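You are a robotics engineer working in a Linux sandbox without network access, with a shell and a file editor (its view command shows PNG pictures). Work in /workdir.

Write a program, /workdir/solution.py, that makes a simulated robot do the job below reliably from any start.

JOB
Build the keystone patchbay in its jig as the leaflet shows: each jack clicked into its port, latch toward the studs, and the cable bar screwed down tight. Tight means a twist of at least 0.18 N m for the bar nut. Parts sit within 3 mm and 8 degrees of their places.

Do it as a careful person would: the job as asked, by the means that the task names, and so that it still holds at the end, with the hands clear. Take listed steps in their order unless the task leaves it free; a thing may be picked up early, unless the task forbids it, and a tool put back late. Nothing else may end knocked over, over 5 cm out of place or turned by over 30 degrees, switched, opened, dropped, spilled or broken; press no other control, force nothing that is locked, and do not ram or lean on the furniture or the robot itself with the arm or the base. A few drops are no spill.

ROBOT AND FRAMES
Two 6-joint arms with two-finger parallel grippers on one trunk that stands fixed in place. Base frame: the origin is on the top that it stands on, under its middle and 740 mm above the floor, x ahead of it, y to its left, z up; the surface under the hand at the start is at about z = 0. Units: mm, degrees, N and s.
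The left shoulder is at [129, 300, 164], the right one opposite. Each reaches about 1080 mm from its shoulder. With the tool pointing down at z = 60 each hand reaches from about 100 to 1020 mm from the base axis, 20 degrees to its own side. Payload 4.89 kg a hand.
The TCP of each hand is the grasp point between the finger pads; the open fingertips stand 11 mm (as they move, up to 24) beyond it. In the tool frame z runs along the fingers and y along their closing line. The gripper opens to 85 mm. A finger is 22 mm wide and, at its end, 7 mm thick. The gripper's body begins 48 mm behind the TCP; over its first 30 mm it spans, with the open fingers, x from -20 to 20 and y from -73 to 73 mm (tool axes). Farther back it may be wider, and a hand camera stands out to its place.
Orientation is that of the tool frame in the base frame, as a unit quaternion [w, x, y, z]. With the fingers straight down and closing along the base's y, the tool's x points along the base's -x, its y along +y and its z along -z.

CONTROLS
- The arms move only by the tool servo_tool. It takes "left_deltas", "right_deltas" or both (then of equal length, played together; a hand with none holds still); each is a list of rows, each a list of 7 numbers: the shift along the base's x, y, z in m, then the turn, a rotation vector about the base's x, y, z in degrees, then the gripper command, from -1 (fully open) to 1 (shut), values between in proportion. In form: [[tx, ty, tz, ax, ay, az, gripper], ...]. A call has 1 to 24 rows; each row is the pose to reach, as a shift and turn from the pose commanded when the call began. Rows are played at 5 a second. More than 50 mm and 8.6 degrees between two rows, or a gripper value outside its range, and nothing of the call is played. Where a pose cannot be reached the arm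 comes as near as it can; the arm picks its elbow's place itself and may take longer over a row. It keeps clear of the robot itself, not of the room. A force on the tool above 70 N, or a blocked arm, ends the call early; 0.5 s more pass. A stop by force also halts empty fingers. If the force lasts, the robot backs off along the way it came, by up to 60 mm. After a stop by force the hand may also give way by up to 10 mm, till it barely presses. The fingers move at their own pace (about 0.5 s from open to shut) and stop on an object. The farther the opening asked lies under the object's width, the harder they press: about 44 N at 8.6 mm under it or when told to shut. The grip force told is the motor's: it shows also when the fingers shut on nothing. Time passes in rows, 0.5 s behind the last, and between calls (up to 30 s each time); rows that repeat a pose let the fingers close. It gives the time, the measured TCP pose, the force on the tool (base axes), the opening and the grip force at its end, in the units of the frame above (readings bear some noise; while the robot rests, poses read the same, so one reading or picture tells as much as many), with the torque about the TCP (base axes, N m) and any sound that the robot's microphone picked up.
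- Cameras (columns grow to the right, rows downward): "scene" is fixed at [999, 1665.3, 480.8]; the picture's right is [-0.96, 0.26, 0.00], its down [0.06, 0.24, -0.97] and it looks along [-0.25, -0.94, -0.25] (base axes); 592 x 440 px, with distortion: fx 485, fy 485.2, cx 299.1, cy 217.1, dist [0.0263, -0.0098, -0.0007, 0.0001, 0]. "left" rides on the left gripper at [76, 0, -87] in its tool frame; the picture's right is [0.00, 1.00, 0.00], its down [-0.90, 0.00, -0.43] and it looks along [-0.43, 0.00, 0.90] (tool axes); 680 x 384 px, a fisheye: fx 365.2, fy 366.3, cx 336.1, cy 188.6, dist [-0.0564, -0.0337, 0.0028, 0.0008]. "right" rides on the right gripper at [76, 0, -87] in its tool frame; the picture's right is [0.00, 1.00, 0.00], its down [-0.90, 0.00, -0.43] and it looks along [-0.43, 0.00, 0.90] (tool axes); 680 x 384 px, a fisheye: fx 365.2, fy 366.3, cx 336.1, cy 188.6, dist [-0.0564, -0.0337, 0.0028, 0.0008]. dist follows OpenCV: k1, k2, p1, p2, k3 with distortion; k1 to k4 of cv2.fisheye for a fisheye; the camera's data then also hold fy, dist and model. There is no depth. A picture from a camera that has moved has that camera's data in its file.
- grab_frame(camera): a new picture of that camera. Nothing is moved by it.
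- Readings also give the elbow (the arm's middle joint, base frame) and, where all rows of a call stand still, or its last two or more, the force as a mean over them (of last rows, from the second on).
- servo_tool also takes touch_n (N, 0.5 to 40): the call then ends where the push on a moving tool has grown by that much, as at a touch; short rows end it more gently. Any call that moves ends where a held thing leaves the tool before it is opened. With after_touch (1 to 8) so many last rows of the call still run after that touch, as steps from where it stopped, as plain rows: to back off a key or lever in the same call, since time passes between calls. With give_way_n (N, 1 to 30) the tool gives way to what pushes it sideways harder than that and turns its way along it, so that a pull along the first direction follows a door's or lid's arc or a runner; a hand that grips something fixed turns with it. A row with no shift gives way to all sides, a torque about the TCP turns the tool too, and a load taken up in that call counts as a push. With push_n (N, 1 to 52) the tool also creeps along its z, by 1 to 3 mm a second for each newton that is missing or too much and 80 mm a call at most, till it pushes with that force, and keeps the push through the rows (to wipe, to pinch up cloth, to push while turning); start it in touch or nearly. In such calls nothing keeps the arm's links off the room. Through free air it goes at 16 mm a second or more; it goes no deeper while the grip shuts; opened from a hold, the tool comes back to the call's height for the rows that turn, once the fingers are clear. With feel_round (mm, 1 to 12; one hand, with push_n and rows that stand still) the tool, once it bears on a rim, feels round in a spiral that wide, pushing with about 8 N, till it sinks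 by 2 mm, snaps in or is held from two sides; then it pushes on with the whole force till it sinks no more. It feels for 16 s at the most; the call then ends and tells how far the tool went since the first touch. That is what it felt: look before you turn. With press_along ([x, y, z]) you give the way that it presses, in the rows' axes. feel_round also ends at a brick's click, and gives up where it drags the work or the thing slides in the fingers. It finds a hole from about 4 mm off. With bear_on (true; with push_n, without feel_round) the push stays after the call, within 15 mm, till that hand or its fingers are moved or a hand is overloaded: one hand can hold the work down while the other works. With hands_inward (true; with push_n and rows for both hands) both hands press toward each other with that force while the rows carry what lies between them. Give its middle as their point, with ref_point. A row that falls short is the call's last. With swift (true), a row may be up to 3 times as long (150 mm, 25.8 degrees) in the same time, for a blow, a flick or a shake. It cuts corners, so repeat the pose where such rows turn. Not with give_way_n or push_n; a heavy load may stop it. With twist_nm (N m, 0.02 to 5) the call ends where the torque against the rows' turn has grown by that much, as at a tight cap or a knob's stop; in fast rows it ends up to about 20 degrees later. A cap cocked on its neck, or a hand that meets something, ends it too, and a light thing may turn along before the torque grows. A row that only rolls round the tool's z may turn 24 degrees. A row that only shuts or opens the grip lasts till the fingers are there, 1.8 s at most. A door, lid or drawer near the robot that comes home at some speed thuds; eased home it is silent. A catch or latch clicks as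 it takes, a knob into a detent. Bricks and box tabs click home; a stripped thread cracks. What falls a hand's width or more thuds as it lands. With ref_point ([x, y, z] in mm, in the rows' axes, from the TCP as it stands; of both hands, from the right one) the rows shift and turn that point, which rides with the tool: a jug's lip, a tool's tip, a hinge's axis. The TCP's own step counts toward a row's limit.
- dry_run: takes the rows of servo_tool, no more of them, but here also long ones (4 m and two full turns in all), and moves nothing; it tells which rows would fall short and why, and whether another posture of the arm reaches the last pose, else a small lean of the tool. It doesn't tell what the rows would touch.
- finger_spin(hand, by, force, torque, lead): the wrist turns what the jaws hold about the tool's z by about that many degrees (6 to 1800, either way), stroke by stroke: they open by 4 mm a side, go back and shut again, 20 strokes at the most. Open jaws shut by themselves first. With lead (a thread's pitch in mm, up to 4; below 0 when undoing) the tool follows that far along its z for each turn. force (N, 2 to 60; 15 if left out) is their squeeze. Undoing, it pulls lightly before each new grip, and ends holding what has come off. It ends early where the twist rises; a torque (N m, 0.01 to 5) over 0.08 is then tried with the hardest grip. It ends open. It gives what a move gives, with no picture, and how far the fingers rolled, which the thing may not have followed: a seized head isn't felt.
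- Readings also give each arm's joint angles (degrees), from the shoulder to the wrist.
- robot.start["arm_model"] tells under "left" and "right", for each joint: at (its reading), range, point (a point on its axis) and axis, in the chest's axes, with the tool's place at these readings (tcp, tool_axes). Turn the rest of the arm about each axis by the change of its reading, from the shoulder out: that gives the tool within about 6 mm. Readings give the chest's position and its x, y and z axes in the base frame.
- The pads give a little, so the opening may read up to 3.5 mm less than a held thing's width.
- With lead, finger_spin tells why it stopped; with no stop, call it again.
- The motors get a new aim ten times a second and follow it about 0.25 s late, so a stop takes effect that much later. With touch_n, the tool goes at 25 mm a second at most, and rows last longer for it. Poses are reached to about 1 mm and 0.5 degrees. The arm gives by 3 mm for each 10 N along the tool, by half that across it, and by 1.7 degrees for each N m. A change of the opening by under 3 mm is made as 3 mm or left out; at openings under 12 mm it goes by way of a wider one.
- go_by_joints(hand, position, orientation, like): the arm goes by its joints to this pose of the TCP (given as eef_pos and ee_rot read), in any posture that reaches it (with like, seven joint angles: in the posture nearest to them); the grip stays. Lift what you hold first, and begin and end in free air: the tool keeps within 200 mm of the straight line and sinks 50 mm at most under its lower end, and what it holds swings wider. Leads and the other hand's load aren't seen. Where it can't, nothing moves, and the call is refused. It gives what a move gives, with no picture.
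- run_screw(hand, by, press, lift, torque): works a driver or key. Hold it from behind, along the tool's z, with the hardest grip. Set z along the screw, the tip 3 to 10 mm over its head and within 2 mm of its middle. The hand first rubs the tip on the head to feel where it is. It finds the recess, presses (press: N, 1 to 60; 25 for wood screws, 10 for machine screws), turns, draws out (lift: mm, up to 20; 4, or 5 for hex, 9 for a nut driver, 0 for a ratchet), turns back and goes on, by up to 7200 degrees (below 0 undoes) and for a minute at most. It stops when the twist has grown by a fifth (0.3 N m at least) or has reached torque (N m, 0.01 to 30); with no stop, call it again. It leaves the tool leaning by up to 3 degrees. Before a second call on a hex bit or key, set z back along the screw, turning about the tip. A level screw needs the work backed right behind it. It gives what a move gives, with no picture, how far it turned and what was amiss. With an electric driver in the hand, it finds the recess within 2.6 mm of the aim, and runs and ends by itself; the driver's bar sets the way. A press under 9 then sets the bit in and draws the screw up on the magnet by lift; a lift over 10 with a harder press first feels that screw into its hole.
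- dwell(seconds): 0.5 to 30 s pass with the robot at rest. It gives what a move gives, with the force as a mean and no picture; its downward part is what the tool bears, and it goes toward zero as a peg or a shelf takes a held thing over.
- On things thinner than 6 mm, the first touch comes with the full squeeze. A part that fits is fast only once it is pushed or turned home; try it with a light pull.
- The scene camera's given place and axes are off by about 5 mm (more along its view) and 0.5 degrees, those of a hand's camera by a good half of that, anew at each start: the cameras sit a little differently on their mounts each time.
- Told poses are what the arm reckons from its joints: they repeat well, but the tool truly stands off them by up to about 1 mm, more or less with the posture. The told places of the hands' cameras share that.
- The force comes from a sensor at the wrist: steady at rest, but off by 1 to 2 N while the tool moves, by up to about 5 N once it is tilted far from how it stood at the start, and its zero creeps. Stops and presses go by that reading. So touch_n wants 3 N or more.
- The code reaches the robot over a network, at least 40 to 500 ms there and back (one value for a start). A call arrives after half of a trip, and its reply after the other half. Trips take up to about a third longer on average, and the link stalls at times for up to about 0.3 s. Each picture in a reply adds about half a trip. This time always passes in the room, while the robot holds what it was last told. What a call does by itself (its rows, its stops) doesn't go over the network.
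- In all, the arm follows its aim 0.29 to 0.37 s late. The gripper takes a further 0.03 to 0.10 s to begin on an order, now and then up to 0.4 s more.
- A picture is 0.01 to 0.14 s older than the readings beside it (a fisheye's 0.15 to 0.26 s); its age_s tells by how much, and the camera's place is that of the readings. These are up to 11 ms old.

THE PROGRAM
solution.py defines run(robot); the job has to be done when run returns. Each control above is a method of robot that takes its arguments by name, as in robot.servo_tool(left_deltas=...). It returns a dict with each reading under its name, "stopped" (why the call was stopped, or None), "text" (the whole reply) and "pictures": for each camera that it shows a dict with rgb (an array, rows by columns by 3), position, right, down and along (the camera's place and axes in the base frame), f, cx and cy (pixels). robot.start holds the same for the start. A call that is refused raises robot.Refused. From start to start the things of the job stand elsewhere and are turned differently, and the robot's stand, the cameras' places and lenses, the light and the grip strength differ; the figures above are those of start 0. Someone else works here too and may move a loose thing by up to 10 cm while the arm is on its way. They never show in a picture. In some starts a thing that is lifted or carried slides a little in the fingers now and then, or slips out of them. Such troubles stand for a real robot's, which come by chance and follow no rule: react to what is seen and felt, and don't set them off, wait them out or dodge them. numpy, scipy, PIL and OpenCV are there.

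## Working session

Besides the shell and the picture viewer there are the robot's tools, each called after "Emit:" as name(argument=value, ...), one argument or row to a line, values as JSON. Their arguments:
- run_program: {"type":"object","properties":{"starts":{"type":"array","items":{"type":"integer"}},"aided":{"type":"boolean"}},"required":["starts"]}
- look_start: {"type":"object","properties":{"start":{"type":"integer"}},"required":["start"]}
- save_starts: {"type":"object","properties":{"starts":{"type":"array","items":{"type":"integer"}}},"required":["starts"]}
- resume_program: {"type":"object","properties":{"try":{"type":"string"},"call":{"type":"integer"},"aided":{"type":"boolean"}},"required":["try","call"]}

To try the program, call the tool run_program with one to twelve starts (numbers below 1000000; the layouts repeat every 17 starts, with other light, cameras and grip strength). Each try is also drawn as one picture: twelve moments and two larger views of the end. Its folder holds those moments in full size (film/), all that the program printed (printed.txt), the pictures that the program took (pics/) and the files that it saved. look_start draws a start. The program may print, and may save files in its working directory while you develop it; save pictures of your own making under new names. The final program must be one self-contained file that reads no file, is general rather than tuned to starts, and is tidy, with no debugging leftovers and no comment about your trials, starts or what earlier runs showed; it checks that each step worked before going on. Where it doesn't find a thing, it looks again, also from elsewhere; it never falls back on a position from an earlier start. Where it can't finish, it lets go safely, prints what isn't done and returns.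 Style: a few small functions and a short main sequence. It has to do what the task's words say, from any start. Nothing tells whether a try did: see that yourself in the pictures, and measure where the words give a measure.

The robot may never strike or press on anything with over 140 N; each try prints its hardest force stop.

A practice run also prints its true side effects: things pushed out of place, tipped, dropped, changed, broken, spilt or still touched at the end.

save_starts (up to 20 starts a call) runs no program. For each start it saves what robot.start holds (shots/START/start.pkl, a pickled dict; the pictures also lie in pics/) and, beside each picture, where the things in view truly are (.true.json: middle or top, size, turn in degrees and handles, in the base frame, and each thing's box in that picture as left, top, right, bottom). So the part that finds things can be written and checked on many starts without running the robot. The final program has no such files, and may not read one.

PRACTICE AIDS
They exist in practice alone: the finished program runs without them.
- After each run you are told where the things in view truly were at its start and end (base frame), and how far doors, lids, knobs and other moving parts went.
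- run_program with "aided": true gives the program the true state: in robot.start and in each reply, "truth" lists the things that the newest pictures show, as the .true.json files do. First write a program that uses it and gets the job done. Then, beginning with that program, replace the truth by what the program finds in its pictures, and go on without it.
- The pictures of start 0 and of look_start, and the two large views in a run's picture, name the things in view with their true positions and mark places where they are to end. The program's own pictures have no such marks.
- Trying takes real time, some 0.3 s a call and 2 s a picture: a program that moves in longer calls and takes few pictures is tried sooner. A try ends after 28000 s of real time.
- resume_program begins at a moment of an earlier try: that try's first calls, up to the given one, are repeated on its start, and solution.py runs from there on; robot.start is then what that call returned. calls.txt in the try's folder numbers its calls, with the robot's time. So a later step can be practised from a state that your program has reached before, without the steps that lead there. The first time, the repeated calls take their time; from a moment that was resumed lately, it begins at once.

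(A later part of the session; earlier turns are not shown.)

```bash
cd /workdir; cat build.sh; wc -l src/*; ls runs | tail -15
```

```text
#!/bin/bash
# usage: build.sh [experiment file]  - concatenates the sources (and an experiment) into solution.py
cd /workdir; cat src/*.py $@ > solution.py; python3 -m py_compile solution.py
   98 src/a_geometry.py
  117 src/b_models.py
  168 src/c_vision.py
  251 src/d_arm.py
  162 src/e_cell.py
   96 src/f_panel.py
  303 src/g_parts.py
  188 src/h_plan.py
  226 src/i_skills.py
   87 src/j_job.py
 1696 total
047_start68
047_start69
047_start70
047_start71
048_start72
048_start73
048_start74
048_start75
048_start76
048_start77
048_start78
048_start79
048_start81
048_start82
048_start83
```

```bash
cd /workdir; cat src/a_geometry.py src/b_models.py
```

```text
import collections
import contextlib
import functools
import itertools

import cv2
import numpy as np
from scipy import linalg, ndimage
from scipy.sparse import csgraph
from scipy.spatial.transform import Rotation

X, Y, Z = np.eye(3)


# ---------------------------------------------------------------- frames

def unit(v):
    return v / np.linalg.norm(v, axis=-1, keepdims=True)


def frame(axes=np.eye(3), origin=(0, 0, 0)):
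    pose = np.eye(4)
    pose[:3, :3], pose[:3, 3] = axes, origin
    return pose


def shift(x=0.0, y=0.0, z=0.0):
    return frame(origin=(x, y, z))


def turn(axis, degrees=1.0):
    return frame(cv2.Rodrigues(np.radians(np.asarray(axis, float) * degrees))[0])


def inverse(pose):
    return frame(pose[:3, :3].T, -pose[:3, :3].T @ pose[:3, 3])


def carry(pose, points):
    return np.asarray(points) @ pose[:3, :3].T + pose[:3, 3]


def nudged(pose, step):
    """The pose after a shift (mm) and a turn about its own origin (degrees), both in base axes."""
    return frame(turn(step[3:])[:3, :3] @ pose[:3, :3], pose[:3, 3] + step[:3])


def step_between(start, goal):
    spin = Rotation.from_matrix(goal[:3, :3] @ start[:3, :3].T).as_rotvec(degrees=True)
    return np.r_[goal[:3, 3] - start[:3, 3], spin]


def apart(a, b):
    """Distance (mm) and angle (degrees) between two poses."""
    step = step_between(a, b)
    return np.linalg.norm(step[:3]), np.linalg.norm(step[3:])


def heading(v):
    return np.degrees(np.arctan2(v[1], v[0]))


# ---------------------------------------------------------------- shapes

BODY, CAP, DARK, OTHER = range(4)


class Piece:
    """A convex solid between two polygons."""

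    def __init__(self, bottom, top, paint=OTHER):
        self.corners, self.paint = np.vstack([bottom, top]), paint
        self.middle = self.corners.mean(0)
        self.radius = np.linalg.norm(self.corners - self.middle, axis=1).max()
        normals = np.vstack([np.cross(np.roll(bottom, -1, 0) - bottom, top - bottom),
                             [np.cross(ring[1] - ring[0], ring[2] - ring[0]) for ring in (bottom, top)]])
        anchors = np.vstack([bottom, bottom[0], top[0]])
        self.normals = unit(normals * np.sign((normals * (anchors - self.middle)).sum(1))[:, None])
        self.offsets = (self.normals * anchors).sum(1)


def moved(shape, pose):
    return [Piece(*np.split(carry(pose, piece.corners), 2), piece.paint) for piece in shape]


def oblong(x0, x1, y0, y1, z):
    return np.array([[x0, y0, z], [x1, y0, z], [x1, y1, z], [x0, y1, z]], float)


def box(x0, x1, y0, y1, z0, z1, paint=OTHER):
    return Piece(oblong(x0, x1, y0, y1, z0), oblong(x0, x1, y0, y1, z1), paint)


def drum(radius, z0, z1, paint=OTHER, x=0.0, y=0.0, sides=12):
    angles = np.arange(sides) * 2 * np.pi / sides
    reach = radius * 2 / (1 + np.cos(np.pi / sides))
    ring = np.c_[x + reach * np.cos(angles), y + reach * np.sin(angles), np.zeros(sides)]
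    return Piece(ring + z0 * Z, ring + z1 * Z, paint)


# ---------------------------------------------------------------- the hand and the kit

CAMERA_MOUNT = frame([[0, -0.9028, -0.4300], [1, 0, 0], [0, -0.4300, 0.9028]], (76.3, 0, -86.9))
LENS_BLUR = 1.2
MISFIT_SCALE = 14.0
ANY_WAY = [22 * unit(np.array(way)) for way in itertools.product((-1, 0, 1), repeat=2) if any(way)]


def fingertip(gap):
    """How far the fingertips stand beyond the TCP at this opening."""
    return 24.2 - 57 * (1 - np.sqrt(1 - (gap / 114 - 0.096) ** 2))


def finger_shape(gap):
    tip, half = fingertip(gap), gap / 2
    return [box(-11, 11, *sorted(side * np.array([half, half + thick])), tip - 45, tip - back)
            for side in (-1, 1) for thick, back in ((7, 0), (13, 7))]


class Kind:
    """A kind of part about the middle of its bounding box: how it can rest, be gripped and be turned into itself."""

    def __init__(self, name, shape, rests, grips, depths, offsets=(0,), safe_rests=1, twins=(np.eye(4),),
                 tilts=ANY_WAY, corner_grips=()):
        corners = np.vstack([piece.corners for piece in shape])
        self.name, self.rests, self.safe_rests, self.twins, self.tilts = name, rests, safe_rests, twins, tilts
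        self.middle, self.half = (corners.max(0) + corners.min(0)) / 2, np.ptp(corners, axis=0) / 2
        self.shape, self.corners = moved(shape, shift(*-self.middle)), corners - self.middle
        self.grasps = self.grasps_about(grips, depths, offsets)
        self.spare_grasps = self.grasps_about([*grips, turn(X, 90)], (3.5, 0, -3), (0, -7, 7, -12, 12))
        self.spare_grasps += [(grasp, cost + 15) for grasp, cost in self.grasps_about(corner_grips, (3.5, 0), [0])]

    def grasps_about(self, grips, depths, offsets):
        """Tool poses in the part's frame, each with a cost: from all round some closing lines, deep and shallow."""
        return [(grip @ turn(Y, angle) @ turn(Z, flip) @ shift(offset, 0, depth - fingertip(self.width(grip))),
                 2 * order + depths[0] - depth + abs(offset)) for order, grip in enumerate(grips)
                for angle in range(0, 360, 15) for flip in (0, 180) for depth in depths for offset in offsets]

    def width(self, grasp):
        return 2 * np.abs(grasp[:3, 1]) @ self.half

    def balls(self):
        """A row of balls that covers it."""
        radius = np.hypot(*np.sort(self.half)[:2])
        end = np.eye(3)[self.half.argmax()] * (self.half.max() - 0.4 * radius)
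        return rod_balls([(-end, end, radius)])

    def lowered(self, pose, level):
        """The pose raised or lowered until the part touches this level."""
        return shift(z=level - carry(pose, self.corners)[:, 2].min()) @ pose

    def resting(self, rest, ground, step):
        """Its poses on a point of the ground, resting in one way and turned in steps of so many degrees."""
        yaws = [0] if self.round(rest) else range(0, 360, step)
        return [self.lowered(shift(*ground) @ turn(Z, yaw) @ rest, ground[2]) for yaw in yaws]

    def tilted(self, pose):
        """Poses that it may take instead of a flat one if it leans on something."""
        return [nudged(pose, np.r_[0, 0, 0, carry(turn(Z, heading(pose[:, 0])), (*tilt, 0))]) for tilt in self.tilts]

    def round(self, pose):
        """Whether it looks the same at any yaw in this pose."""
        return len(self.twins) > 4 and abs(pose[2, 2]) > 0.9

    def sameness(self, pose):
        """A stiffness against the turn that makes no difference to a round part."""
        axis = np.r_[0, 0, 0, pose[:3, 2]]
        return 1e6 * (len(self.twins) > 4) * np.outer(axis, axis)


def twins(step, flips=(0, 180)):
    return [turn(Z, yaw) @ turn(X, flip) for flip in flips for yaw in range(0, 360, step)]


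# A jack's z runs from its nose to its cap, and its y points to the latch.
JACK = Kind("jack", [
    Piece(oblong(-5.7, 5.7, -6.5, 6.5, 0), oblong(-7.2, 7.2, -8.05, 8.05, 1.7), BODY),
    box(-7.2, 7.2, -8.05, 8.05, 1.7, 9.3, BODY), box(-8.1, 8.1, -9.65, 9.65, 9.3, 26.1, BODY),
    box(-4.3, 4.3, 10.2, 13, 10.9, 26.1, BODY), box(-4.3, 4.3, 10.2, 14.9, 26.1, 28.5, BODY),
    box(-6.85, 6.85, -8, 8, 26.1, 31.2, CAP), box(-2.35, 2.35, -7.5, 7.5, 31, 31.3, BODY),
    box(-6, 6, -4.5, 4.5, -0.05, 0.1, DARK),
    *(box(x - 1.35, x + 1.35, y - 0.85, y + 0.85, 31, 31.3) for x in (-5.2, 5.2) for y in (-5.3, -1.8, 1.8, 5.3))],
    rests=[np.eye(4), turn(Y, 90), turn(Y, -90), turn(X, 90), turn(X, -83), turn(X, 180)],
    grips=[shift(z=2.9), shift(0, -2.6, 2.4) @ turn(Z, 90), shift(y=-2.6) @ turn(X, 90)], depths=(3.5, 0.5, -2.5),
    safe_rests=3, corner_grips=[turn(axis, angle) @ grip for angle in (40, -40)
                                for axis, grip in ((X, np.eye(4)), (Y, turn(Z, 90)), (Z, np.eye(4)))])
SPACER = Kind("spacer", [drum(7, 0.1, 33.9, BODY, sides=16), drum(6.9, 0, 34, CAP, sides=16),
                         drum(3.2, -0.1, 34.1, DARK)],
              rests=[np.eye(4), turn(Y, 90)], grips=[np.eye(4)], depths=(0, -4), twins=twins(30))
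NUT = Kind("nut", [drum(13, 6, 15, BODY, sides=20), drum(7.6, 0, 6, sides=16), drum(3.1, -0.1, 15.1, DARK)],
           rests=[np.eye(4), turn(Y, 90), turn(Y, 47.5), turn(Y, 180)], grips=[shift(z=3)], depths=(6.5, 3, 0),
           offsets=(0, -8, 8), safe_rests=2, twins=twins(30, [0]))
BAR = Kind("bar", [box(-120, 120, -9, 9, 0, 5, CAP), *(drum(3.2, -0.1, 5.1, DARK, x) for x in (-108, 108)),
                   *(drum(2, -0.1, 5.1, DARK, x, sides=8) for x in range(-84, 85, 24))],
           rests=[np.eye(4)], grips=[shift(x) for x in (0, -40, 40)], depths=(4, 0.5), twins=twins(180),
           tilts=list(itertools.product(range(-60, 61, 30), range(-12, 13, 3))))

# The panel's frame lies on the table under its middle: x from port 1 to port 8, y toward the studs.
BOARD_TOP, PANEL_TOP, REST_TOP, STUD_TOP = 8.0, 16.2, 20.0, 62.3
PORTS = {number: np.array([24.0 * number - 108, -4.8]) for number in range(1, 9)}
STUDS = [np.array([x, 13.9]) for x in (-108.0, 108.0)]


def panel_shape():
    webs = np.r_[-127, [x + side for x, _ in PORTS.values() for side in (-7.6, 7.6)], 127].reshape(-1, 2)
    plates = [(-127, 127, -26.9, -13.2), (-127, 127, 3.6, 26.9)] + [(*web, -13.2, 3.6) for web in webs]
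    corners = [(*sorted(np.multiply(xs, a)), *sorted(np.multiply(ys, b))) for a in (-1, 1) for b in (-1, 1)
               for xs, ys in (((109.5, 127.9), (27.8, 33.2)), ((127.9, 133.3), (13.7, 33.2)))]
    return ([box(*plate, BOARD_TOP, PANEL_TOP) for plate in plates]
            + [box(*corner, BOARD_TOP, 14.3) for corner in corners]
            + [drum(2.7, PANEL_TOP, STUD_TOP, OTHER, *stud, 6) for stud in STUDS]
            + [box(-121, -102.6, -24.2, -11.7, 15, PANEL_TOP + 0.2)])


PANEL = panel_shape()
```

```bash
cd /workdir; cat src/h_plan.py src/j_job.py
```

```text
# ---------------------------------------------------------------- choosing holds

HOVER, SLACK, STROKE, OVERTRAVEL = 60, 16, 60, 18
TIGHTEST, EASY = np.array([-10, 1.5]), np.array([18, 8])
STAGE_SPOTS = [(x, y) for y in (72, -66, 190) for x in range(-180, 181, 45)] + [(-172, 15), (172, 15)]
# Number of moves, number of spots tried, and the cost of a plan found before that makes this search needless.
SEARCHES = (1, 0, 0), (2, 6, 68), (2, 99, 105), (3, 5, 125), (3, 12, 185)
Seat = collections.namedtuple("Seat", "name kind colour pose entry fit")
Move = collections.namedtuple("Move", "part arm grasp opening start end final")


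def engaged(cell, seat, pose):
    """Whether a part at this pose has entered a seat. Pulling it out from there could lift the panel."""
    steps = np.array([step_between(cell.panel @ seat.pose @ twin, pose) for twin in seat.kind.twins])
    aside, height, angle = np.hypot(*steps[0, :2]), steps[0, 2], np.linalg.norm(steps[:, 3:], axis=1).min()
    return aside < 5 and -4 < height < seat.entry - 1 and angle < 18


def free_spots(cell, part, goal):
    """Points on the board where a part may be set down, the best first."""
    room, found = cell.room(part, floor=-100), []
    for x, y in STAGE_SPOTS:
        spot = carry(cell.panel, (x, y, BOARD_TOP))
        space = room.clearance(np.array([[*spot + 5 * Z, 0]]))
        if space > 30:
            way = np.linalg.norm(spot - goal[:3, 3]) + np.linalg.norm(spot - part.pose[:3, 3]) / 2
            found.append((way - 5 * min(space, 40), spot))
    return [spot for _, spot in sorted(found, key=lambda choice: choice[0])]


def visits(kind, tool, final):
    """The poses that a hand is told to take for its work at a tool pose; at a seat, the last one makes it press."""
    poses = [shift(z=HOVER) @ tool, tool]
    if final and kind is NUT:
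        poses += [tool @ turn(Z, -STROKE), tool @ turn(Z, STROKE)]
    return poses + [shift(z=-(OVERTRAVEL if kind is JACK else 6)) @ tool] * final


class Planner:
    """Finds the holds (arm, number of a grasp) that bring a part to its seat, with stops on the board if need be.

    For a cramped part it tries more grasps and a narrower opening, and looks for a way to set it down as it lies.
    """

    def __init__(self, cell, part, seat, cramped=False):
        self.cell, self.part, self.seat, self.kind, self.cramped = cell, part, seat, part.kind, cramped
        self.choices, self.slack = (self.kind.spare_grasps, 8) if cramped else (self.kind.grasps, SLACK)
        self.room, self.things = cell.room(part, floor=-5), cell.room(part, floor=-100)
        self.ground = Room([(np.eye(4), TABLE), (cell.panel, BOARD)])
        self.idle = {arm: cell.idle_rods(arm) for arm in cell.arms}
        self.places = {"start": part.pose, "seat": cell.panel @ seat.pose}
        rests = [frame(part.pose[:3, :3])] if cramped else self.kind.rests[:self.kind.safe_rests]
        for rank, spot in enumerate(free_spots(cell, part, self.places["seat"])):
            for number, rest in enumerate(rests):
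                self.places |= {(rank, number, yaw): pose for yaw, pose in enumerate(self.kind.resting(rest, spot, 30))}
        self.stages = [place for place in list(self.places)[2:]
                       if self.things.clearance(placed(self.kind.balls(), self.places[place])) > 3]
        for name in ("grasps", "stances", "leg", "onward", "stops"):
            setattr(self, name, functools.lru_cache(None)(getattr(self, name)))

    def hand(self, grasp):
        """Balls that cover the hand both before and after it has shut on the part."""
        width = round(self.kind.width(grasp))
        return np.vstack([hand_balls(width), hand_balls(width + self.slack)])

    def grasps(self, place):
        """For each grasp that comes from above at a place and clears the ground: its cost and the twins it suits."""
        if place not in ("start", "seat") and place != (0, place[1], 0):
            return self.grasps((0, place[1], 0))
        found = collections.defaultdict(list)
        for twin, (number, (grasp, cost)) in itertools.product(self.kind.twins, enumerate(self.choices)):
            tool = self.places[place] @ twin @ grasp
            lean, skew = np.degrees([np.arccos(np.clip(-tool[2, 2], -1, 1)), np.arcsin(min(abs(tool[2, 1]), 1))])
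            square = lean < 1 and abs(grasp[1, 1]) > 0.9 and (self.kind is BAR or abs(grasp[0, 3]) < 1)
            if lean > 62 or skew > 35 or place == "seat" and not square:
                continue
            if self.ground.clearance(placed(self.hand(grasp), tool)) > TIGHTEST[1]:
                found[number].append((cost + lean / 15 + skew / 3, twin))
        return found

    def awkwardness(self, arm, tool, hand, final):
        """What it costs that an arm comes near things when it works at a tool pose; infinite if it cannot."""
        solutions = [arm.solve(pose) for pose in visits(self.kind, tool, final)]
        if any(joints is None for joints in solutions) or np.ptp(solutions, axis=0).max() > 150:
            return np.inf
        margins = EASY
        for joints in solutions:
            robot, room = arm.clearances(joints, hand, self.room, self.idle[arm])
            margins = np.minimum(margins, (robot, np.inf if final and joints is solutions[-1] else room))
            if (margins < TIGHTEST).any():
                return np.inf
        failures = [apart(tool, pose) for other, pose in self.cell.shunned if other is arm]
        alike, nearby = sum(max(gap) < 10 for gap in failures), sum(distance < 25 for distance, _ in failures)
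        behind_trunk = max(solutions[0][0] - 75, 0)
        if alike > 1 or nearby > 4 and not (final or self.cramped):
            return np.inf
        return (EASY - margins) @ (2, 1.5) + 2 * behind_trunk + 60 * alike + 10 * nearby

    def stances(self, hold, place):
        """Cost, roll of the wrist and pose of the part for each way to have a hold at a place."""
        arm, grasp, found = hold[0], self.choices[hold[1]][0], []
        for cost, twin in self.grasps(place).get(hold[1], []):
            pose = self.places[place] @ twin
            cost += self.awkwardness(arm, pose @ grasp, self.hand(grasp), place == "seat")
            if cost < np.inf:
                found.append((cost, arm.solve(pose @ grasp)[5], pose))
        return found

    def leg(self, hold, start, end):
        """The cost of a move with a hold to a place from another, or from anywhere, and the part's poses at both."""
        legs = [(cost + end_cost + abs(roll - end_roll) / 10, pose, end_pose)
                for end_cost, end_roll, end_pose in self.stances(hold, end)
                for cost, roll, pose in (self.stances(hold, start) if start else [(0, end_roll, None)])]
        return min(legs, key=lambda leg: leg[0], default=(np.inf, None, None))

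    def onward(self, hold, start, moves, spots):
        """The cost of getting to the seat in so many moves, the first with this hold, and where that one ends."""
        if moves == 1:
            return self.leg(hold, start, "seat")[0], "seat"
        best, at_start = (np.inf, None), self.leg(hold, None, start)[0] if start else 0
        for cost, place, then in self.stops(moves - 1, spots):
            cost += 12 * (then[0] is not hold[0])
            at_end = min((own for own, _ in self.grasps(place).get(hold[1], [])), default=np.inf)
            if cost + at_start + at_end < best[0] - 2 and cost + self.leg(hold, start, place)[0] < best[0]:
                best = cost + self.leg(hold, start, place)[0], place
        return best

    def stops(self, moves, spots):
        """Cost, place and hold for each way to the seat in so many moves from one of the best spots."""
        found = []
        for place in (place for place in self.stages if place[0] < spots):
            for hold in itertools.product(self.cell.arms, self.grasps(place)):
                cost, end = self.onward(hold, None, moves, spots)
                if cost < np.inf and self.stances(hold, place):
                    cost += self.leg(hold, place, end)[0] - self.leg(hold, None, end)[0]
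                    found.append((cost + place[0] / 2, place, hold))
        return sorted(found, key=lambda way: way[0])

    def holds(self):
        """The holds that can be taken where the part lies, the best first."""
        holds = itertools.product(self.cell.arms, self.grasps("start"))
        return sorted((hold for hold in holds if self.stances(hold, "start")),
                      key=lambda hold: self.leg(hold, None, "start")[0])

    def move(self, hold, place):
        grasp, ends = self.choices[hold[1]][0], self.leg(hold, "start", place)[1:]
        return Move(self.part, hold[0], grasp, self.kind.width(grasp) + self.slack, *ends, place == "seat")

    def toward_seat(self):
        """The first move of the best way to the seat, or None."""
        inside, best = engaged(self.cell, self.seat, self.part.pose), (np.inf, None)
        for moves, spots, enough in SEARCHES[:1] if inside else SEARCHES[0 if self.part.flat else 1:]:
            if best[0] < enough:
                break
            for hold in self.holds():
                cost, place = self.onward(hold, "start", moves, spots)
                cost += 20 * moves + 6 * self.cell.arms.index(hold[0])
                if cost < best[0]:
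                    best = cost, self.move(hold, place)
        return best[1]

    def into_the_open(self):
        """The best move to a free spot that is not where the part lies already, or None."""
        stages = [place for place in self.stages if apart(self.places[place], self.part.pose)[0] > 20][:70]
        holds = [hold for hold in self.holds() if stages and hold[1] in self.grasps(stages[0])][:25]
        ways = [(self.leg(hold, "start", place)[0] + place[0], hold, place) for hold in holds for place in stages]
        cost, hold, place = min(ways, key=lambda way: way[0], default=(np.inf, None, None))
        return self.move(hold, place) if cost < np.inf else None


def next_move(cell, part, seat):
    """A move toward the seat; else one that takes the part, or one that is in its way, to a free spot; else None."""
    seated = Part(part.kind, part.colour, cell.panel @ seat.pose)
    loose = [other for other in cell.loose() if other is not part]
    at_seat, beside = ([other for other in loose if place.distance(other) < 45 or other.distance(place) < 30]
                       for place in (seated, part))
    move = Planner(cell, part, seat).toward_seat()
    if move is None:
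        for other in at_seat + beside:
            if other in cell.parts and not other.examined:
                inspect(cell, other)
        move = Planner(cell, part, seat).toward_seat()
    for other in at_seat + [part] * (not engaged(cell, seat, part.pose)) + beside:
        if move is None and other in cell.parts:
            move = Planner(cell, other, seat, cramped=True).into_the_open()
    return move if move and move.part in cell.parts else None


# ---------------------------------------------------------------- the job

def seats():
    """The leaflet's steps in their order. A seat's entry is how far above it the part first engages."""
    for colour, port in (("blue", 1), ("blue", 2), ("orange", 3), ("orange", 7), ("green", 4), ("green", 8),
                         ("red", 6), ("white", 5)):
        pose = shift(*PORTS[port], BOARD_TOP + 0.7) @ shift(*JACK.middle)
        yield Seat(f"the {colour} jack in port {port}", JACK, colour, pose, 8.2, click_in)
    for number, stud in enumerate(STUDS, 1):
        yield Seat(f"the spacer on stud {number}", SPACER, "steel", shift(*stud, 34), STUD_TOP - 17, slide_on)
    yield Seat("the cable bar on the spacers", BAR, "white", shift(0, STUDS[0][1], 53.5), STUD_TOP - 51, slide_on)
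    for number, stud in enumerate(STUDS, 1):
        yield Seat(f"the nut on stud {number}", NUT, "yellow", shift(*stud, 63.5), 8, screw_down)


def fit(cell, move, seat):
    """Fit the part in the hand to its seat. Look at it after that, unless it was found there or has snapped in."""
    certain = seat.kind is JACK or engaged(cell, seat, move.start)
    seat.fit(cell, move.arm, seat, line_up(cell, move.arm, seat, move.end))
    let_go(cell, move.arm)
    if not certain:
        check_seated(cell, move.arm, move.part, move.end)
    move.part.pose, move.part.fitted, move.part.examined = move.end, True, True


def recover(cell, move, seat):
    """After a trouble: put back what the hand has lifted, unless that has entered its seat, and get the hand clear."""
    arm = move.arm
    gripping = arm.part and arm.gap > max(arm.opening, 5)
    with contextlib.suppress(Trouble):
        if gripping and apart(arm.held(), move.start)[0] > 10 and not engaged(cell, seat, arm.held()):
            return set_down(cell, arm, move.start, move.opening - arm.gap)
    with contextlib.suppress(Trouble):
        if arm.part or arm.pose[2, 3] < 90:
            let_go(cell, arm, move.opening - move.part.kind.width(move.grasp))


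def advance(cell, seat):
    """Make one move toward filling a seat; whether it is then filled."""
    move = reach_for(cell, locate(cell, seat), seat)
    try:
        last_look(cell, move)
        take(cell, move)
        if move.final:
            fit(cell, move, seat)
        else:
            set_down(cell, move.arm, move.end)
    except Trouble:
        recover(cell, move, seat)
        raise
    return move.final


def install(cell, seat):
    """Fill a seat, with new tries after troubles; whether that worked."""
    troubles = 0
    for _ in range(30):
        try:
            if advance(cell, seat):
                return True
        except Trouble as trouble:
            print(f"Trouble with {seat.name}: {trouble}.")
            troubles += 1
            if troubles > 9:
                break
    return False


def build(cell, to_do):
    while to_do and install(cell, to_do[0]):
        print(f"Done: {to_do.pop(0).name}.")
    cell.park(cell.arms[0])


def run(robot):
    cell, to_do = Cell(robot), list(seats())
    try:
        get_bearings(cell)
        cell.parts.append(Part(BAR, "white", cell.panel @ shift(0, 130, REST_TOP + BAR.half[2])))
        survey(cell)
        build(cell, to_do)
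    except Trouble as trouble:
        print(f"Trouble: {trouble}.")
    if to_do:
        print("Not done: " + ", ".join(seat.name for seat in to_do) + ".")
```

```bash
cd /workdir; cat src/i_skills.py src/d_arm.py
```

```text
# ---------------------------------------------------------------- handling

PANEL_PLAY = 1.5, 1.5, 1e-3, 1e-3, 1e-3, 0.3
IN_THE_FINGERS = 3, 3, 1e-3, 1e-3, 1e-3, 1
UP_AND_DOWN = 0.1, 0.1, 5, 1e-3, 1e-3, 1e-3
PITCH, MOST_STROKES, TIGHT = 1.0, 26, 0.35
JACK_CAP = np.array([0, 0, 31.3]) - JACK.middle
ROCKING = [(4 * np.sin(angle), 1.5 * np.sin(2 * angle)) for angle in np.linspace(0, 2 * np.pi, 18)]


def check_grip(arm):
    if abs(arm.gap + 1 - arm.part.kind.width(arm.grasp)) > 3.5:
        raise Trouble(f"the {arm.part} is not in the fingers as it should be")


def seen_at(cell, part, pose, shot, give, axes=np.eye(3)):
    """The pose near a given one at which a shot shows a part, as far as it may give along these axes."""
    for scale in (1, 2.4):
        patches = part_patches(cell, part, pose, [shot], scale)
        pose, _ = refine(part.kind.shape, pose, patches, holding(give, axes) + part.kind.sameness(pose))
    return pose


def seen_panel(cell, shot, kind, pose):
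    """How the panel with its fitted parts stands off its usual place, as seen past a part at this pose."""
    fitted = [moved(part.kind.shape, inverse(cell.panel) @ part.pose) for part in cell.parts if part.fitted]
    patches = panel_patches(cell, shot, 1.6, [(kind.shape, pose)])
    panel, _ = refine(sum(fitted, PANEL), cell.panel, patches, holding(PANEL_PLAY))
    return panel @ inverse(cell.panel)


def approach(cell, move):
    """Bring the open hand over a part, and make sure of the way onward."""
    part, arm = move.part, move.arm
    hover, *then = visits(part.kind, move.start @ move.grasp, False)
    with cell.trying(arm, then[0]):
        cell.go(arm, hover, move.opening, then)
    hover, *then = visits(part.kind, move.end @ move.grasp, move.final)
    with cell.trying(arm, then[0]):
        cell.way(arm, arm.solve(hover), part.kind.width(move.grasp), then)


def shove_clear(cell, bar):
    """Shove one end of the bar aslant, away from the panel, so that a finger fits in between."""
    away = np.sign(carry(inverse(cell.panel), bar.pose[:3, 3])[1]) * cell.panel[:3, 1]
    along = DICE.choice([-1, 1]) * bar.pose[:3, 0] * (1, 1, 0)
    behind = bar.pose[:3, 3] * (1, 1, 0) - (BAR.half[0] + 13) * along + 4 * away
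    for arm, yaw in itertools.product(list(cell.arms), (90, -90)):
        tool = pointing(behind + (BOARD_TOP + 2 + fingertip(0)) * Z, heading(along) + yaw)
        with contextlib.suppress(Trouble):
            cell.go(arm, shift(z=HOVER) @ tool, 0, [tool])
            if arm.lower(tool, touch=5, slow=12, beyond=0) < 2:
                arm.servo(line(tool, shift(*50 * along + 26 * away) @ tool, 5), touch_n=8)
            return arm.rise(HOVER)


def reach_for(cell, part, seat):
    """Get a hand ready for the best next move that the robot can carry out."""
    for move in itertools.islice(iter(lambda: next_move(cell, part, seat), None), 12):
        with contextlib.suppress(Trouble):
            approach(cell, move)
            return move
    if part.kind is BAR and part.pose[2, 3] < PANEL_TOP:
        shove_clear(cell, part)
    raise Trouble(f"no hand can get hold of the {part} where it lies")


def last_look(cell, move):
    """See from the waiting hand just where the part is now."""
    part, shot = move.part, cell.shoot(move.arm)
    part.pose = seen_at(cell, part, move.start, shot, ON_THE_FLAT)
    distance, angle = apart(part.pose, move.start)
    if distance > 4 or angle > 8 or not any(signs(cell, part, part.pose, [shot])):
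        cell.shunned.append((move.arm, move.start @ move.grasp))
        part.examined = False
        raise Trouble(f"the {part} is no longer where it was")


def take(cell, move):
    """Grip a part, and see how it sits in the fingers. For the thin bar they go on down as far as the board."""
    part, arm, tool = move.part, move.arm, move.part.pose @ move.grasp
    with cell.trying(arm, tool):
        arm.move(shift(z=38) @ tool)
        if arm.lower(tool, touch=6, slow=6, beyond=2.5 * (part.kind is BAR)) > 2.5:
            raise Trouble(f"the fingers met something on their way to the {part}")
        arm.grip(0)
        arm.part, arm.grasp = part, move.grasp
        cell.parts.remove(part)
        check_grip(arm)
    pose = shift(z=part.pose[2, 3] - arm.held()[2, 3]) @ arm.held()
    if move.final:
        pose = seen_at(cell, part, pose, cell.shoot(arm), IN_THE_FINGERS, arm.pose[:3, :3])
    arm.grasp = inverse(pose) @ arm.pose


def let_go(cell, arm, slack=SLACK):
    """Open the fingers and draw the hand up. What it held is noted as the first thing to look for."""
    if arm.part:
        part, pose, arm.part = arm.part, arm.held(), None
        part.pose = pose if arm.gap > 5 else part.kind.lowered(pose, ground_level(cell, pose[:3, 3]))
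        part.score, part.examined = np.inf, False
        cell.parts.append(part)
    arm.grip(min(max(arm.opening, arm.gap + slack - 2), 85))
    arm.rise(HOVER)


def carry_over(cell, arm, place):
    """Lift the part in the hand and take it to above a place."""
    arm.rise(HOVER)
    cell.go(arm, shift(z=HOVER) @ place @ arm.grasp)


def set_down(cell, arm, place, slack=SLACK):
    carry_over(cell, arm, place)
    with cell.trying(arm, place @ arm.grasp):
        arm.move(shift(z=22) @ place @ arm.grasp)
        arm.lower(place @ arm.grasp, touch=4, beyond=5)
    let_go(cell, arm, slack)


def line_up(cell, arm, seat, place):
    """Carry the part over its seat and line it up by a picture from there; the pose that it is to have."""
    if engaged(cell, seat, arm.held()):
        return shift(z=place[2, 3] - arm.held()[2, 3]) @ arm.held()
    carry_over(cell, arm, place)
    check_grip(arm)
    shot = cell.shoot(arm)
    slide = apart(arm.held(), seen_at(cell, arm.part, arm.held(), shot, IN_THE_FINGERS, arm.pose[:3, :3]))
    if slide[0] > 1.3 or slide[1] > 3:
        raise Trouble(f"the {arm.part} has slid in the fingers")
    place = seen_panel(cell, shot, seat.kind, arm.held()) @ place
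    for rise in (10, 4):
        arm.move(shift(z=seat.entry + rise) @ place @ arm.grasp, pace=20)
    return place


def feel_for_hole(arm, tool, newtons):
    """Feel round under a push; what the robot told. The tool pose moves to a hole found, else the hand back to it."""
    told = arm.push(newtons, feel_round=3)
    if "it sank" in told or "snap" in told:
        tool[:2, 3] = arm.pose[:2, 3]
    else:
        arm.servo([shift(z=arm.pose[2, 3] - tool[2, 3]) @ tool] * 3)
    return told


def press_home(cell, arm, seat):
    """Let go of a jack that has stuck in its port, and rock it in with the shut fingertips on its cap."""
    tool = pointing(carry(cell.panel @ seat.pose, JACK_CAP) + fingertip(0) * Z, heading(-arm.pose[:, 0]))
    let_go(cell, arm)
    arm.move(shift(z=22) @ tool, 0)
    for newtons in (20, 35, 50):
        arm.lower(tool, touch=5, slow=10)
        if "snap" in arm.push(newtons, ROCKING):
            return
    if arm.pose[2, 3] - tool[2, 3] > 1.2:
        raise Trouble("the jack did not snap in")


def click_in(cell, arm, seat, place):
    """Push a jack into its port until it snaps, harder each time, and feel for the port if it stays on the rim."""
    tool = place @ arm.grasp
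    if arm.pose[2, 3] - tool[2, 3] > seat.entry:
        arm.lower(shift(z=seat.entry) @ tool, touch=5, beyond=5)
    for newtons in (22, 38):
        height = arm.lower(shift(z=-OVERTRAVEL) @ tool, touch=newtons, slow=30, beyond=0, pace=2) - OVERTRAVEL
        if "snap" in arm.reply["text"] or height > 3 and "snap" in feel_for_hole(arm, tool, newtons + 12):
            return
        if arm.pose[2, 3] - tool[2, 3] > seat.entry - 1:
            raise Trouble("the jack did not find its port")
    press_home(cell, arm, seat)


def slide_on(cell, arm, seat, place):
    """Lower a part over its studs, and feel for them if it lands on their tips."""
    tool = place @ arm.grasp
    for _ in range(3):
        if arm.pose[2, 3] - tool[2, 3] > seat.entry - 4:
            arm.lower(shift(z=seat.entry) @ tool, touch=7, beyond=7)
        if arm.pose[2, 3] - tool[2, 3] < seat.entry - 4 and arm.lower(tool, touch=10) < 2.5:
            return check_grip(arm)
        feel_for_hole(arm, tool, 10)
    raise Trouble(f"the {arm.part} did not go down over the stud")


def screw_down(cell, arm, seat, place):
    """Start a nut on its stud, run it down stroke by stroke and tighten it."""
    def rolled(roll, lift=0.0):
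        return nudged(place, np.array([0, 0, height + lift, 0, 0, -roll])) @ arm.grasp

    height, rolls = arm.held()[2, 3] - place[2, 3], np.linspace(-STROKE, STROKE, 7)
    width, started = NUT.width(arm.grasp), engaged(cell, seat, arm.held())
    if not started:
        arm.follow([rolled(roll) for roll in np.linspace(0, -STROKE, 10)])
        height += arm.lower(rolled(-STROKE, -6), touch=4) - 7.5
        arm.servo([rolled(-STROKE)])
    for stroke in range(MOST_STROKES):
        if stroke or started:
            arm.servo([arm.aim] + [rolled(roll) for roll in rolls[6 if stroke else 3::-1]], width + 10)
            arm.servo([arm.aim] * 2, width - 5)
            check_grip(arm)
        if arm.servo([rolled(roll, -(roll + STROKE) / 360 * PITCH) for roll in rolls[1:]], twist_nm=0.2):
            break
        height -= 2 * STROKE / 360 * PITCH
    check_grip(arm)
    if height > 3.5:
        raise Trouble("the nut binds on its thread")
    for _ in range(3):
        arm.call(cell.robot.finger_spin, hand=arm.name, by=180, force=20, torque=TIGHT, lead=PITCH)
        arm.aim, arm.opening = arm.pose, arm.gap
        if "rose to the torque" in arm.reply["text"]:
            return
    raise Trouble("the nut did not come tight")


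def check_seated(cell, arm, part, place):
    """Look from above whether a part that was felt to go home is seen to stand too high after all."""
    shot, part.pose = cell.shoot(arm), place
    expected = seen_panel(cell, shot, part.kind, place) @ place
    patches = part_patches(cell, part, expected, [shot], 2)
    seen, _ = min((refine(part.kind.shape, shift(z=height) @ expected, patches, holding(UP_AND_DOWN))
                   for height in (0, 3, 6)), key=lambda fit: fit[1])
    if seen[2, 3] - expected[2, 3] > 3.5 and all(signs(cell, part, seen, [shot])):
        raise Trouble(f"the {part} stands too high in its seat")


# ---------------------------------------------------------------- clearances

class Trouble(Exception):
    """A step did not go as planned."""


@functools.lru_cache(None)
def hand_balls(gap):
    """Balls (x, y, z, radius in the tool frame) that cover the fingers, the gripper and its camera."""
    tip, half = fingertip(gap), gap / 2
    knuckle, crank = np.array([half + 25, tip - 45]), np.array([57 + gap / 14, -62 - gap / 4])
    finger = [(x, half + 3.5, tip - 3, 3.5) for x in (-8, -3, 3, 8)]
    finger += [(x, half + 6.5, tip - back, 6.5) for x in (-5, 5) for back in (12, 20, 28, 36)]
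    finger += [(x, *(knuckle + (crank - knuckle) * t), 9) for x in (-5, 5) for t in (0, 1 / 3, 2 / 3, 1)]
    finger += [(x, y, z, 10) for x in (-10, 10) for y, z in ((half + 10, tip - 47), (half / 2 + 14, -55))]
    body = [(0, y, z, 22) for y in (-20, 20) for z in (-70, -88)] + [(0, 0, z, 42) for z in (-115, -138, -160)]
    camera = [(-42, 0, -92, 17), (-42, 0, -110, 17), (55, 0, -112, 14), (81, 0, -97, 22)]
    return np.vstack([finger, np.multiply(finger, (1, -1, 1, 1)), body, camera])


def placed(balls, pose):
    return np.c_[carry(pose, balls[:, :3]), balls[:, 3]]


def rod_balls(rods):
    """Balls that stand in for rods, each given as two ends and a radius."""
    a, b, radius = (np.array(column) for column in zip(*rods))
    counts = (np.linalg.norm(b - a, axis=1) / radius).astype(int) + 2
    along = np.concatenate([np.arange(count) / (count - 1) for count in counts])[:, None]
    return np.c_[a.repeat(counts, 0) + along * (b - a).repeat(counts, 0), radius.repeat(counts)]


def rod_distance(balls, rods):
    """The least gap between any ball and any rod."""
    a, b, radius = (np.array(column) for column in zip(*rods))
    offset, span = balls.T[:3, None] - a.T[..., None], (b - a).T[..., None]
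    along = np.clip(sum(offset * span) / sum(span * span), 0, 1)
    return (np.sqrt(sum((offset - along * span) ** 2)) - radius[:, None] - balls[:, 3]).min()


class Room:
    """Boxes to keep clear of, each given as a pose and two opposite corners."""

    def __init__(self, boxes):
        boxes = [(inverse(pose @ shift(*np.mean(corners, 0))), np.ptp(corners, axis=0) / 2)
                 for pose, corners in boxes]
        self.into, self.half = (np.array(column) for column in zip(*boxes))

    def clearance(self, balls):
        """The least gap between any ball and any box."""
        x, y, z = (np.abs(self.into[:, axis, :3] @ balls.T[:3] + self.into[:, axis, 3:]) - self.half[:, axis, None]
                   for axis in range(3))
        outside = np.sqrt(sum(np.maximum(beyond, 0) ** 2 for beyond in (x, y, z)))
        return (outside + np.minimum(np.maximum(np.maximum(x, y), z), 0) - balls[:, 3]).min()


# ---------------------------------------------------------------- arms

UPPER_ARM, FOREARM, WRIST_SIDE, WRIST_LINK, TOOL_LENGTH = 425, 392, 134, 100, 242
TRUNK = [(np.array([0, 0, 0]), np.array([0, 0, 90]), 55), (np.array([0, 0, 90]), np.array([-110, 0, 850]), 28)]
SELF_MARGIN, LINK_MARGIN = 28, 35


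def line(start, goal, pace=40.0):
    """Poses on the straight way to a goal, at most pace mm apart."""
    step = step_between(start, goal)
    count = int(max(np.linalg.norm(step[:3]) / pace, np.linalg.norm(step[3:]) / 7)) + 1
    return [nudged(start, step * (i + 1) / count) for i in range(count)]


def pointing(point, yaw, lean=0.0):
    """A tool pose at a point: fingers down, camera on the side opposite yaw, leaning to that side."""
    return shift(*point) @ turn(Z, yaw) @ turn(Y, 180 - lean)


class Arm:
    """One arm: its kinematics, its last readings and its moves."""

    def __init__(self, robot, name):
        self.robot, self.name, self.side = robot, name, 1 if name == "left" else -1
        model = robot.start["arm_model"][name]
        self.shoulder = np.add(robot.start["chest position"], model["point"][0])
        self.limits = np.delete(model["range"], 2, 0) + (2, -2)
        self.mount_error, self.wood = np.eye(4), None
        self.opening, self.part, self.grasp = 85.0, None, None
        self.read(robot.start)
        self.aim, self.tare = self.pose, self.force

    def read(self, reply):
        w, x, y, z = reply[self.name + "_ee_rot"]
        self.pose = frame(Rotation.from_quat([x, y, z, w]).as_matrix(), reply[self.name + "_eef_pos"])
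        self.joints = np.delete(reply[self.name + "_joint angles"], 2)
        self.gap = reply[self.name + "_finger_gap"]
        self.force = np.array(reply[self.name + "_wrist_force"], float)
        self.reply = reply

    def held(self):
        """The pose of the part in the hand."""
        return self.pose @ inverse(self.grasp)

    def balls(self, gap):
        """Balls in the tool frame that cover the hand and what it holds."""
        load = [placed(self.part.kind.balls(), inverse(self.grasp))] if self.part else []
        return np.vstack([hand_balls(round(gap)), *load])

    def solve(self, pose):
        """Joint angles for a tool pose, elbow up and wrist outward, or None."""
        along = pose[:3, 2]
        wrist = pose[:3, 3] - TOOL_LENGTH * along - self.shoulder
        radius = np.hypot(wrist[0], wrist[1])
        if radius < WRIST_SIDE + 5:
            return None
        swing = np.arctan2(wrist[1], wrist[0]) + self.side * np.arcsin(WRIST_SIDE / radius)
        out, left = np.array([np.cos(swing), np.sin(swing), 0]), np.array([-np.sin(swing), np.cos(swing), 0])
        link = unit(np.array([-along[2] * left[1], along[2] * left[0], along @ out]))
        reach, rise = (wrist - WRIST_LINK * link) @ np.array([out, Z]).T
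        cosine = (reach ** 2 + rise ** 2 - UPPER_ARM ** 2 - FOREARM ** 2) / (2 * UPPER_ARM * FOREARM)
        if abs(cosine) > 1:
            return None
        elbow = np.arccos(cosine)
        lift = np.arctan2(reach, rise) - np.arctan2(FOREARM * np.sin(elbow), UPPER_ARM + FOREARM * cosine)
        joints = np.degrees([-self.side * swing, lift, elbow, lift + elbow + np.arctan2(link[2], link @ out),
                             np.arccos(-self.side * along @ left),
                             np.arctan2(-self.side * link @ pose[:3, 1], -link @ pose[:3, 0])])
        fits = (joints > self.limits[:, 0]).all() and (joints < self.limits[:, 1]).all()
        return joints if fits and joints[2] > 15 and 20 < joints[4] < 160 else None

    def skeleton(self, joints):
        """The tool pose for these joint angles, and the links as rods (end, end, radius)."""
        swing, lift, elbow, pitch, yaw, roll = np.radians(joints)
        out = np.array([np.cos(swing), -self.side * np.sin(swing), 0])
        inward = self.side * np.array([out[1], -out[0], 0])
        bend = self.shoulder + UPPER_ARM * (np.sin(lift) * out + np.cos(lift) * Z)
        end = bend + FOREARM * (np.sin(lift + elbow) * out + np.cos(lift + elbow) * Z)
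        dip = lift + elbow - pitch
        link, up = np.cos(dip) * out - np.sin(dip) * Z, np.sin(dip) * out + np.cos(dip) * Z
        along = np.cos(yaw) * inward - np.sin(yaw) * up
        knuckle = end + WRIST_SIDE * inward
        wrist = knuckle + WRIST_LINK * link
        across = self.side * (np.sin(yaw) * inward + np.cos(yaw) * up)
        axes = [self.side * np.sin(roll) * across - np.cos(roll) * link,
                -self.side * np.sin(roll) * link - np.cos(roll) * across, along]
        rods = [(self.shoulder * (1, 1, 0), self.shoulder + 8 * Z, 77),
                (self.shoulder + 38 * inward, self.shoulder + 158 * inward, 56),
                (self.shoulder + 138 * inward, bend + 138 * inward, 50),
                (bend + 27 * inward, bend + 147 * inward, 57),
                (bend + 7 * inward, end + 7 * inward, 36),
                (end - 13 * inward, knuckle, 44),
                (knuckle - 10 * link, wrist + 10 * link, 44),
                (wrist - 20 * along, wrist + 80 * along, 44)]
        return frame(np.array(axes).T, wrist + TOOL_LENGTH * along), rods

    def clearances(self, joints, hand, room, other):
        """How far the arm with these hand balls stays from the robot (the other arm as rods) and from the room."""
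        pose, rods = self.skeleton(joints)
        hand, wrist = placed(hand, pose), rod_balls(rods[5:])
        whole = np.vstack([hand, wrist, rod_balls(rods[2:5])])
        robot = min(rod_distance(hand, rods[:5]), rod_distance(wrist, rods[:3]), rod_distance(whole, other))
        robot = min(robot - SELF_MARGIN, rod_distance(whole, TRUNK))
        whole[len(hand):, 3] += LINK_MARGIN
        return np.array([robot, room.clearance(whole)])

    def swing(self, start, goal):
        """Joint angles on the way from start to goal, close enough together to be rows."""
        count = 1
        while True:
            path = np.linspace(start, goal, count + 1)
            poses = [self.skeleton(joints)[0] for joints in path]
            excess = max(np.max(np.divide(apart(a, b), (42, 7.2))) for a, b in zip(poses, poses[1:]))
            if excess <= 1:
                return list(path[1:])
            count = int(count * excess) + 1

    def rows(self, poses):
        """The rows for these poses; their turns grow steadily, also past half a turn."""
        rows, last = [], np.zeros(3)
        for pose in poses:
            step = step_between(self.aim, pose)
            other_way = step[3:] * (1 - 360 / max(np.linalg.norm(step[3:]), 1e-6))
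            last = min(step[3:], other_way, key=lambda spin: np.linalg.norm(spin - last))
            rows.append([*(step[:3] / 1000), *last, 1 - self.opening / 42.5])
        return rows

    def rehearse(self, poses):
        """Whether the robot finds all of these poses in reach, one after the other."""
        rows = self.rows(poses)
        picks = np.linspace(0, len(rows) - 1, min(len(rows), 24)).round().astype(int)
        try:
            return "fall short" not in self.robot.dry_run(**{self.name + "_deltas": [rows[i] for i in picks]})["text"]
        except self.robot.Refused:
            return False

    def call(self, control, **arguments):
        try:
            self.read(control(**arguments))
        except self.robot.Refused as refusal:
            raise Trouble(f"the robot refused a move: {refusal}") from refusal

    def servo(self, poses, opening=None, **options):
        """One call through these tool poses; the reason if it was stopped."""
        self.opening = self.opening if opening is None else opening
        self.call(self.robot.servo_tool, **{self.name + "_deltas": self.rows(poses)}, **options)
        astray = self.reply["stopped"] or "push_n" in options or apart(self.pose, poses[-1])[0] > 15
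        self.aim = self.pose if astray else poses[-1]
        return self.reply["stopped"]

    def follow(self, poses, opening=None):
        """Run through tool poses in free air."""
        for first in range(0, len(poses), 22):
            stretch = poses[first:first + 22]
            stopped = self.servo(stretch + stretch[-1:], opening)
            error = step_between(stretch[-1], self.pose)
            self.aim = nudged(stretch[-1], error * (0.25 if np.abs(error).max() < 1.5 else 1))
            if stopped or np.abs(error).max() > 5:
                raise Trouble(f"the {self.name} arm did not get through: {stopped or 'it fell short'}")
        self.tare = self.force

    def move(self, goal, opening=None, pace=40.0):
        self.follow(line(self.aim, goal, pace), opening)

    def lower(self, goal, touch, slow=5.0, beyond=3.0, pace=1.3):
        """Go down to a pose, the last mm slowly, until the hand touches; how far above the pose it ends."""
        near = shift(z=slow) @ goal
        path = line(self.aim, near, 15) if self.aim[2, 3] > near[2, 3] + 2 else []
        path += line(path[-1] if path else self.aim, shift(z=-beyond) @ goal, pace)
        stopped = self.servo(path, touch_n=touch)
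        if stopped and "as was asked" not in stopped:
            raise Trouble(f"the {self.name} arm was {stopped}")
        return self.pose[2, 3] - goal[2, 3]

    def push(self, newtons, sideways=(), **options):
        """Push down with a force, also through some shifts across the tool, then ease off; what the robot told."""
        self.servo([self.aim] * 6 + [self.aim @ shift(*step) for step in sideways], push_n=newtons, **options)
        told = self.reply["text"]
        for _ in range(5):
            if self.force[2] - self.tare[2] > 3:
                self.servo([shift(z=0.27 * (self.force[2] - self.tare[2])) @ self.aim] * 4)
        self.aim = self.pose
        return told

    def grip(self, opening):
        self.servo([self.aim] * 3, opening)

    def rise(self, height):
        """Go straight up from where the hand has been in touch with things."""
        stopped = self.servo(line(self.aim, shift(z=height) @ self.aim, 20) + [shift(z=height) @ self.aim])
        self.aim, self.tare = self.pose, self.force
        if stopped:
            raise Trouble(f"the {self.name} arm was {stopped}")
```

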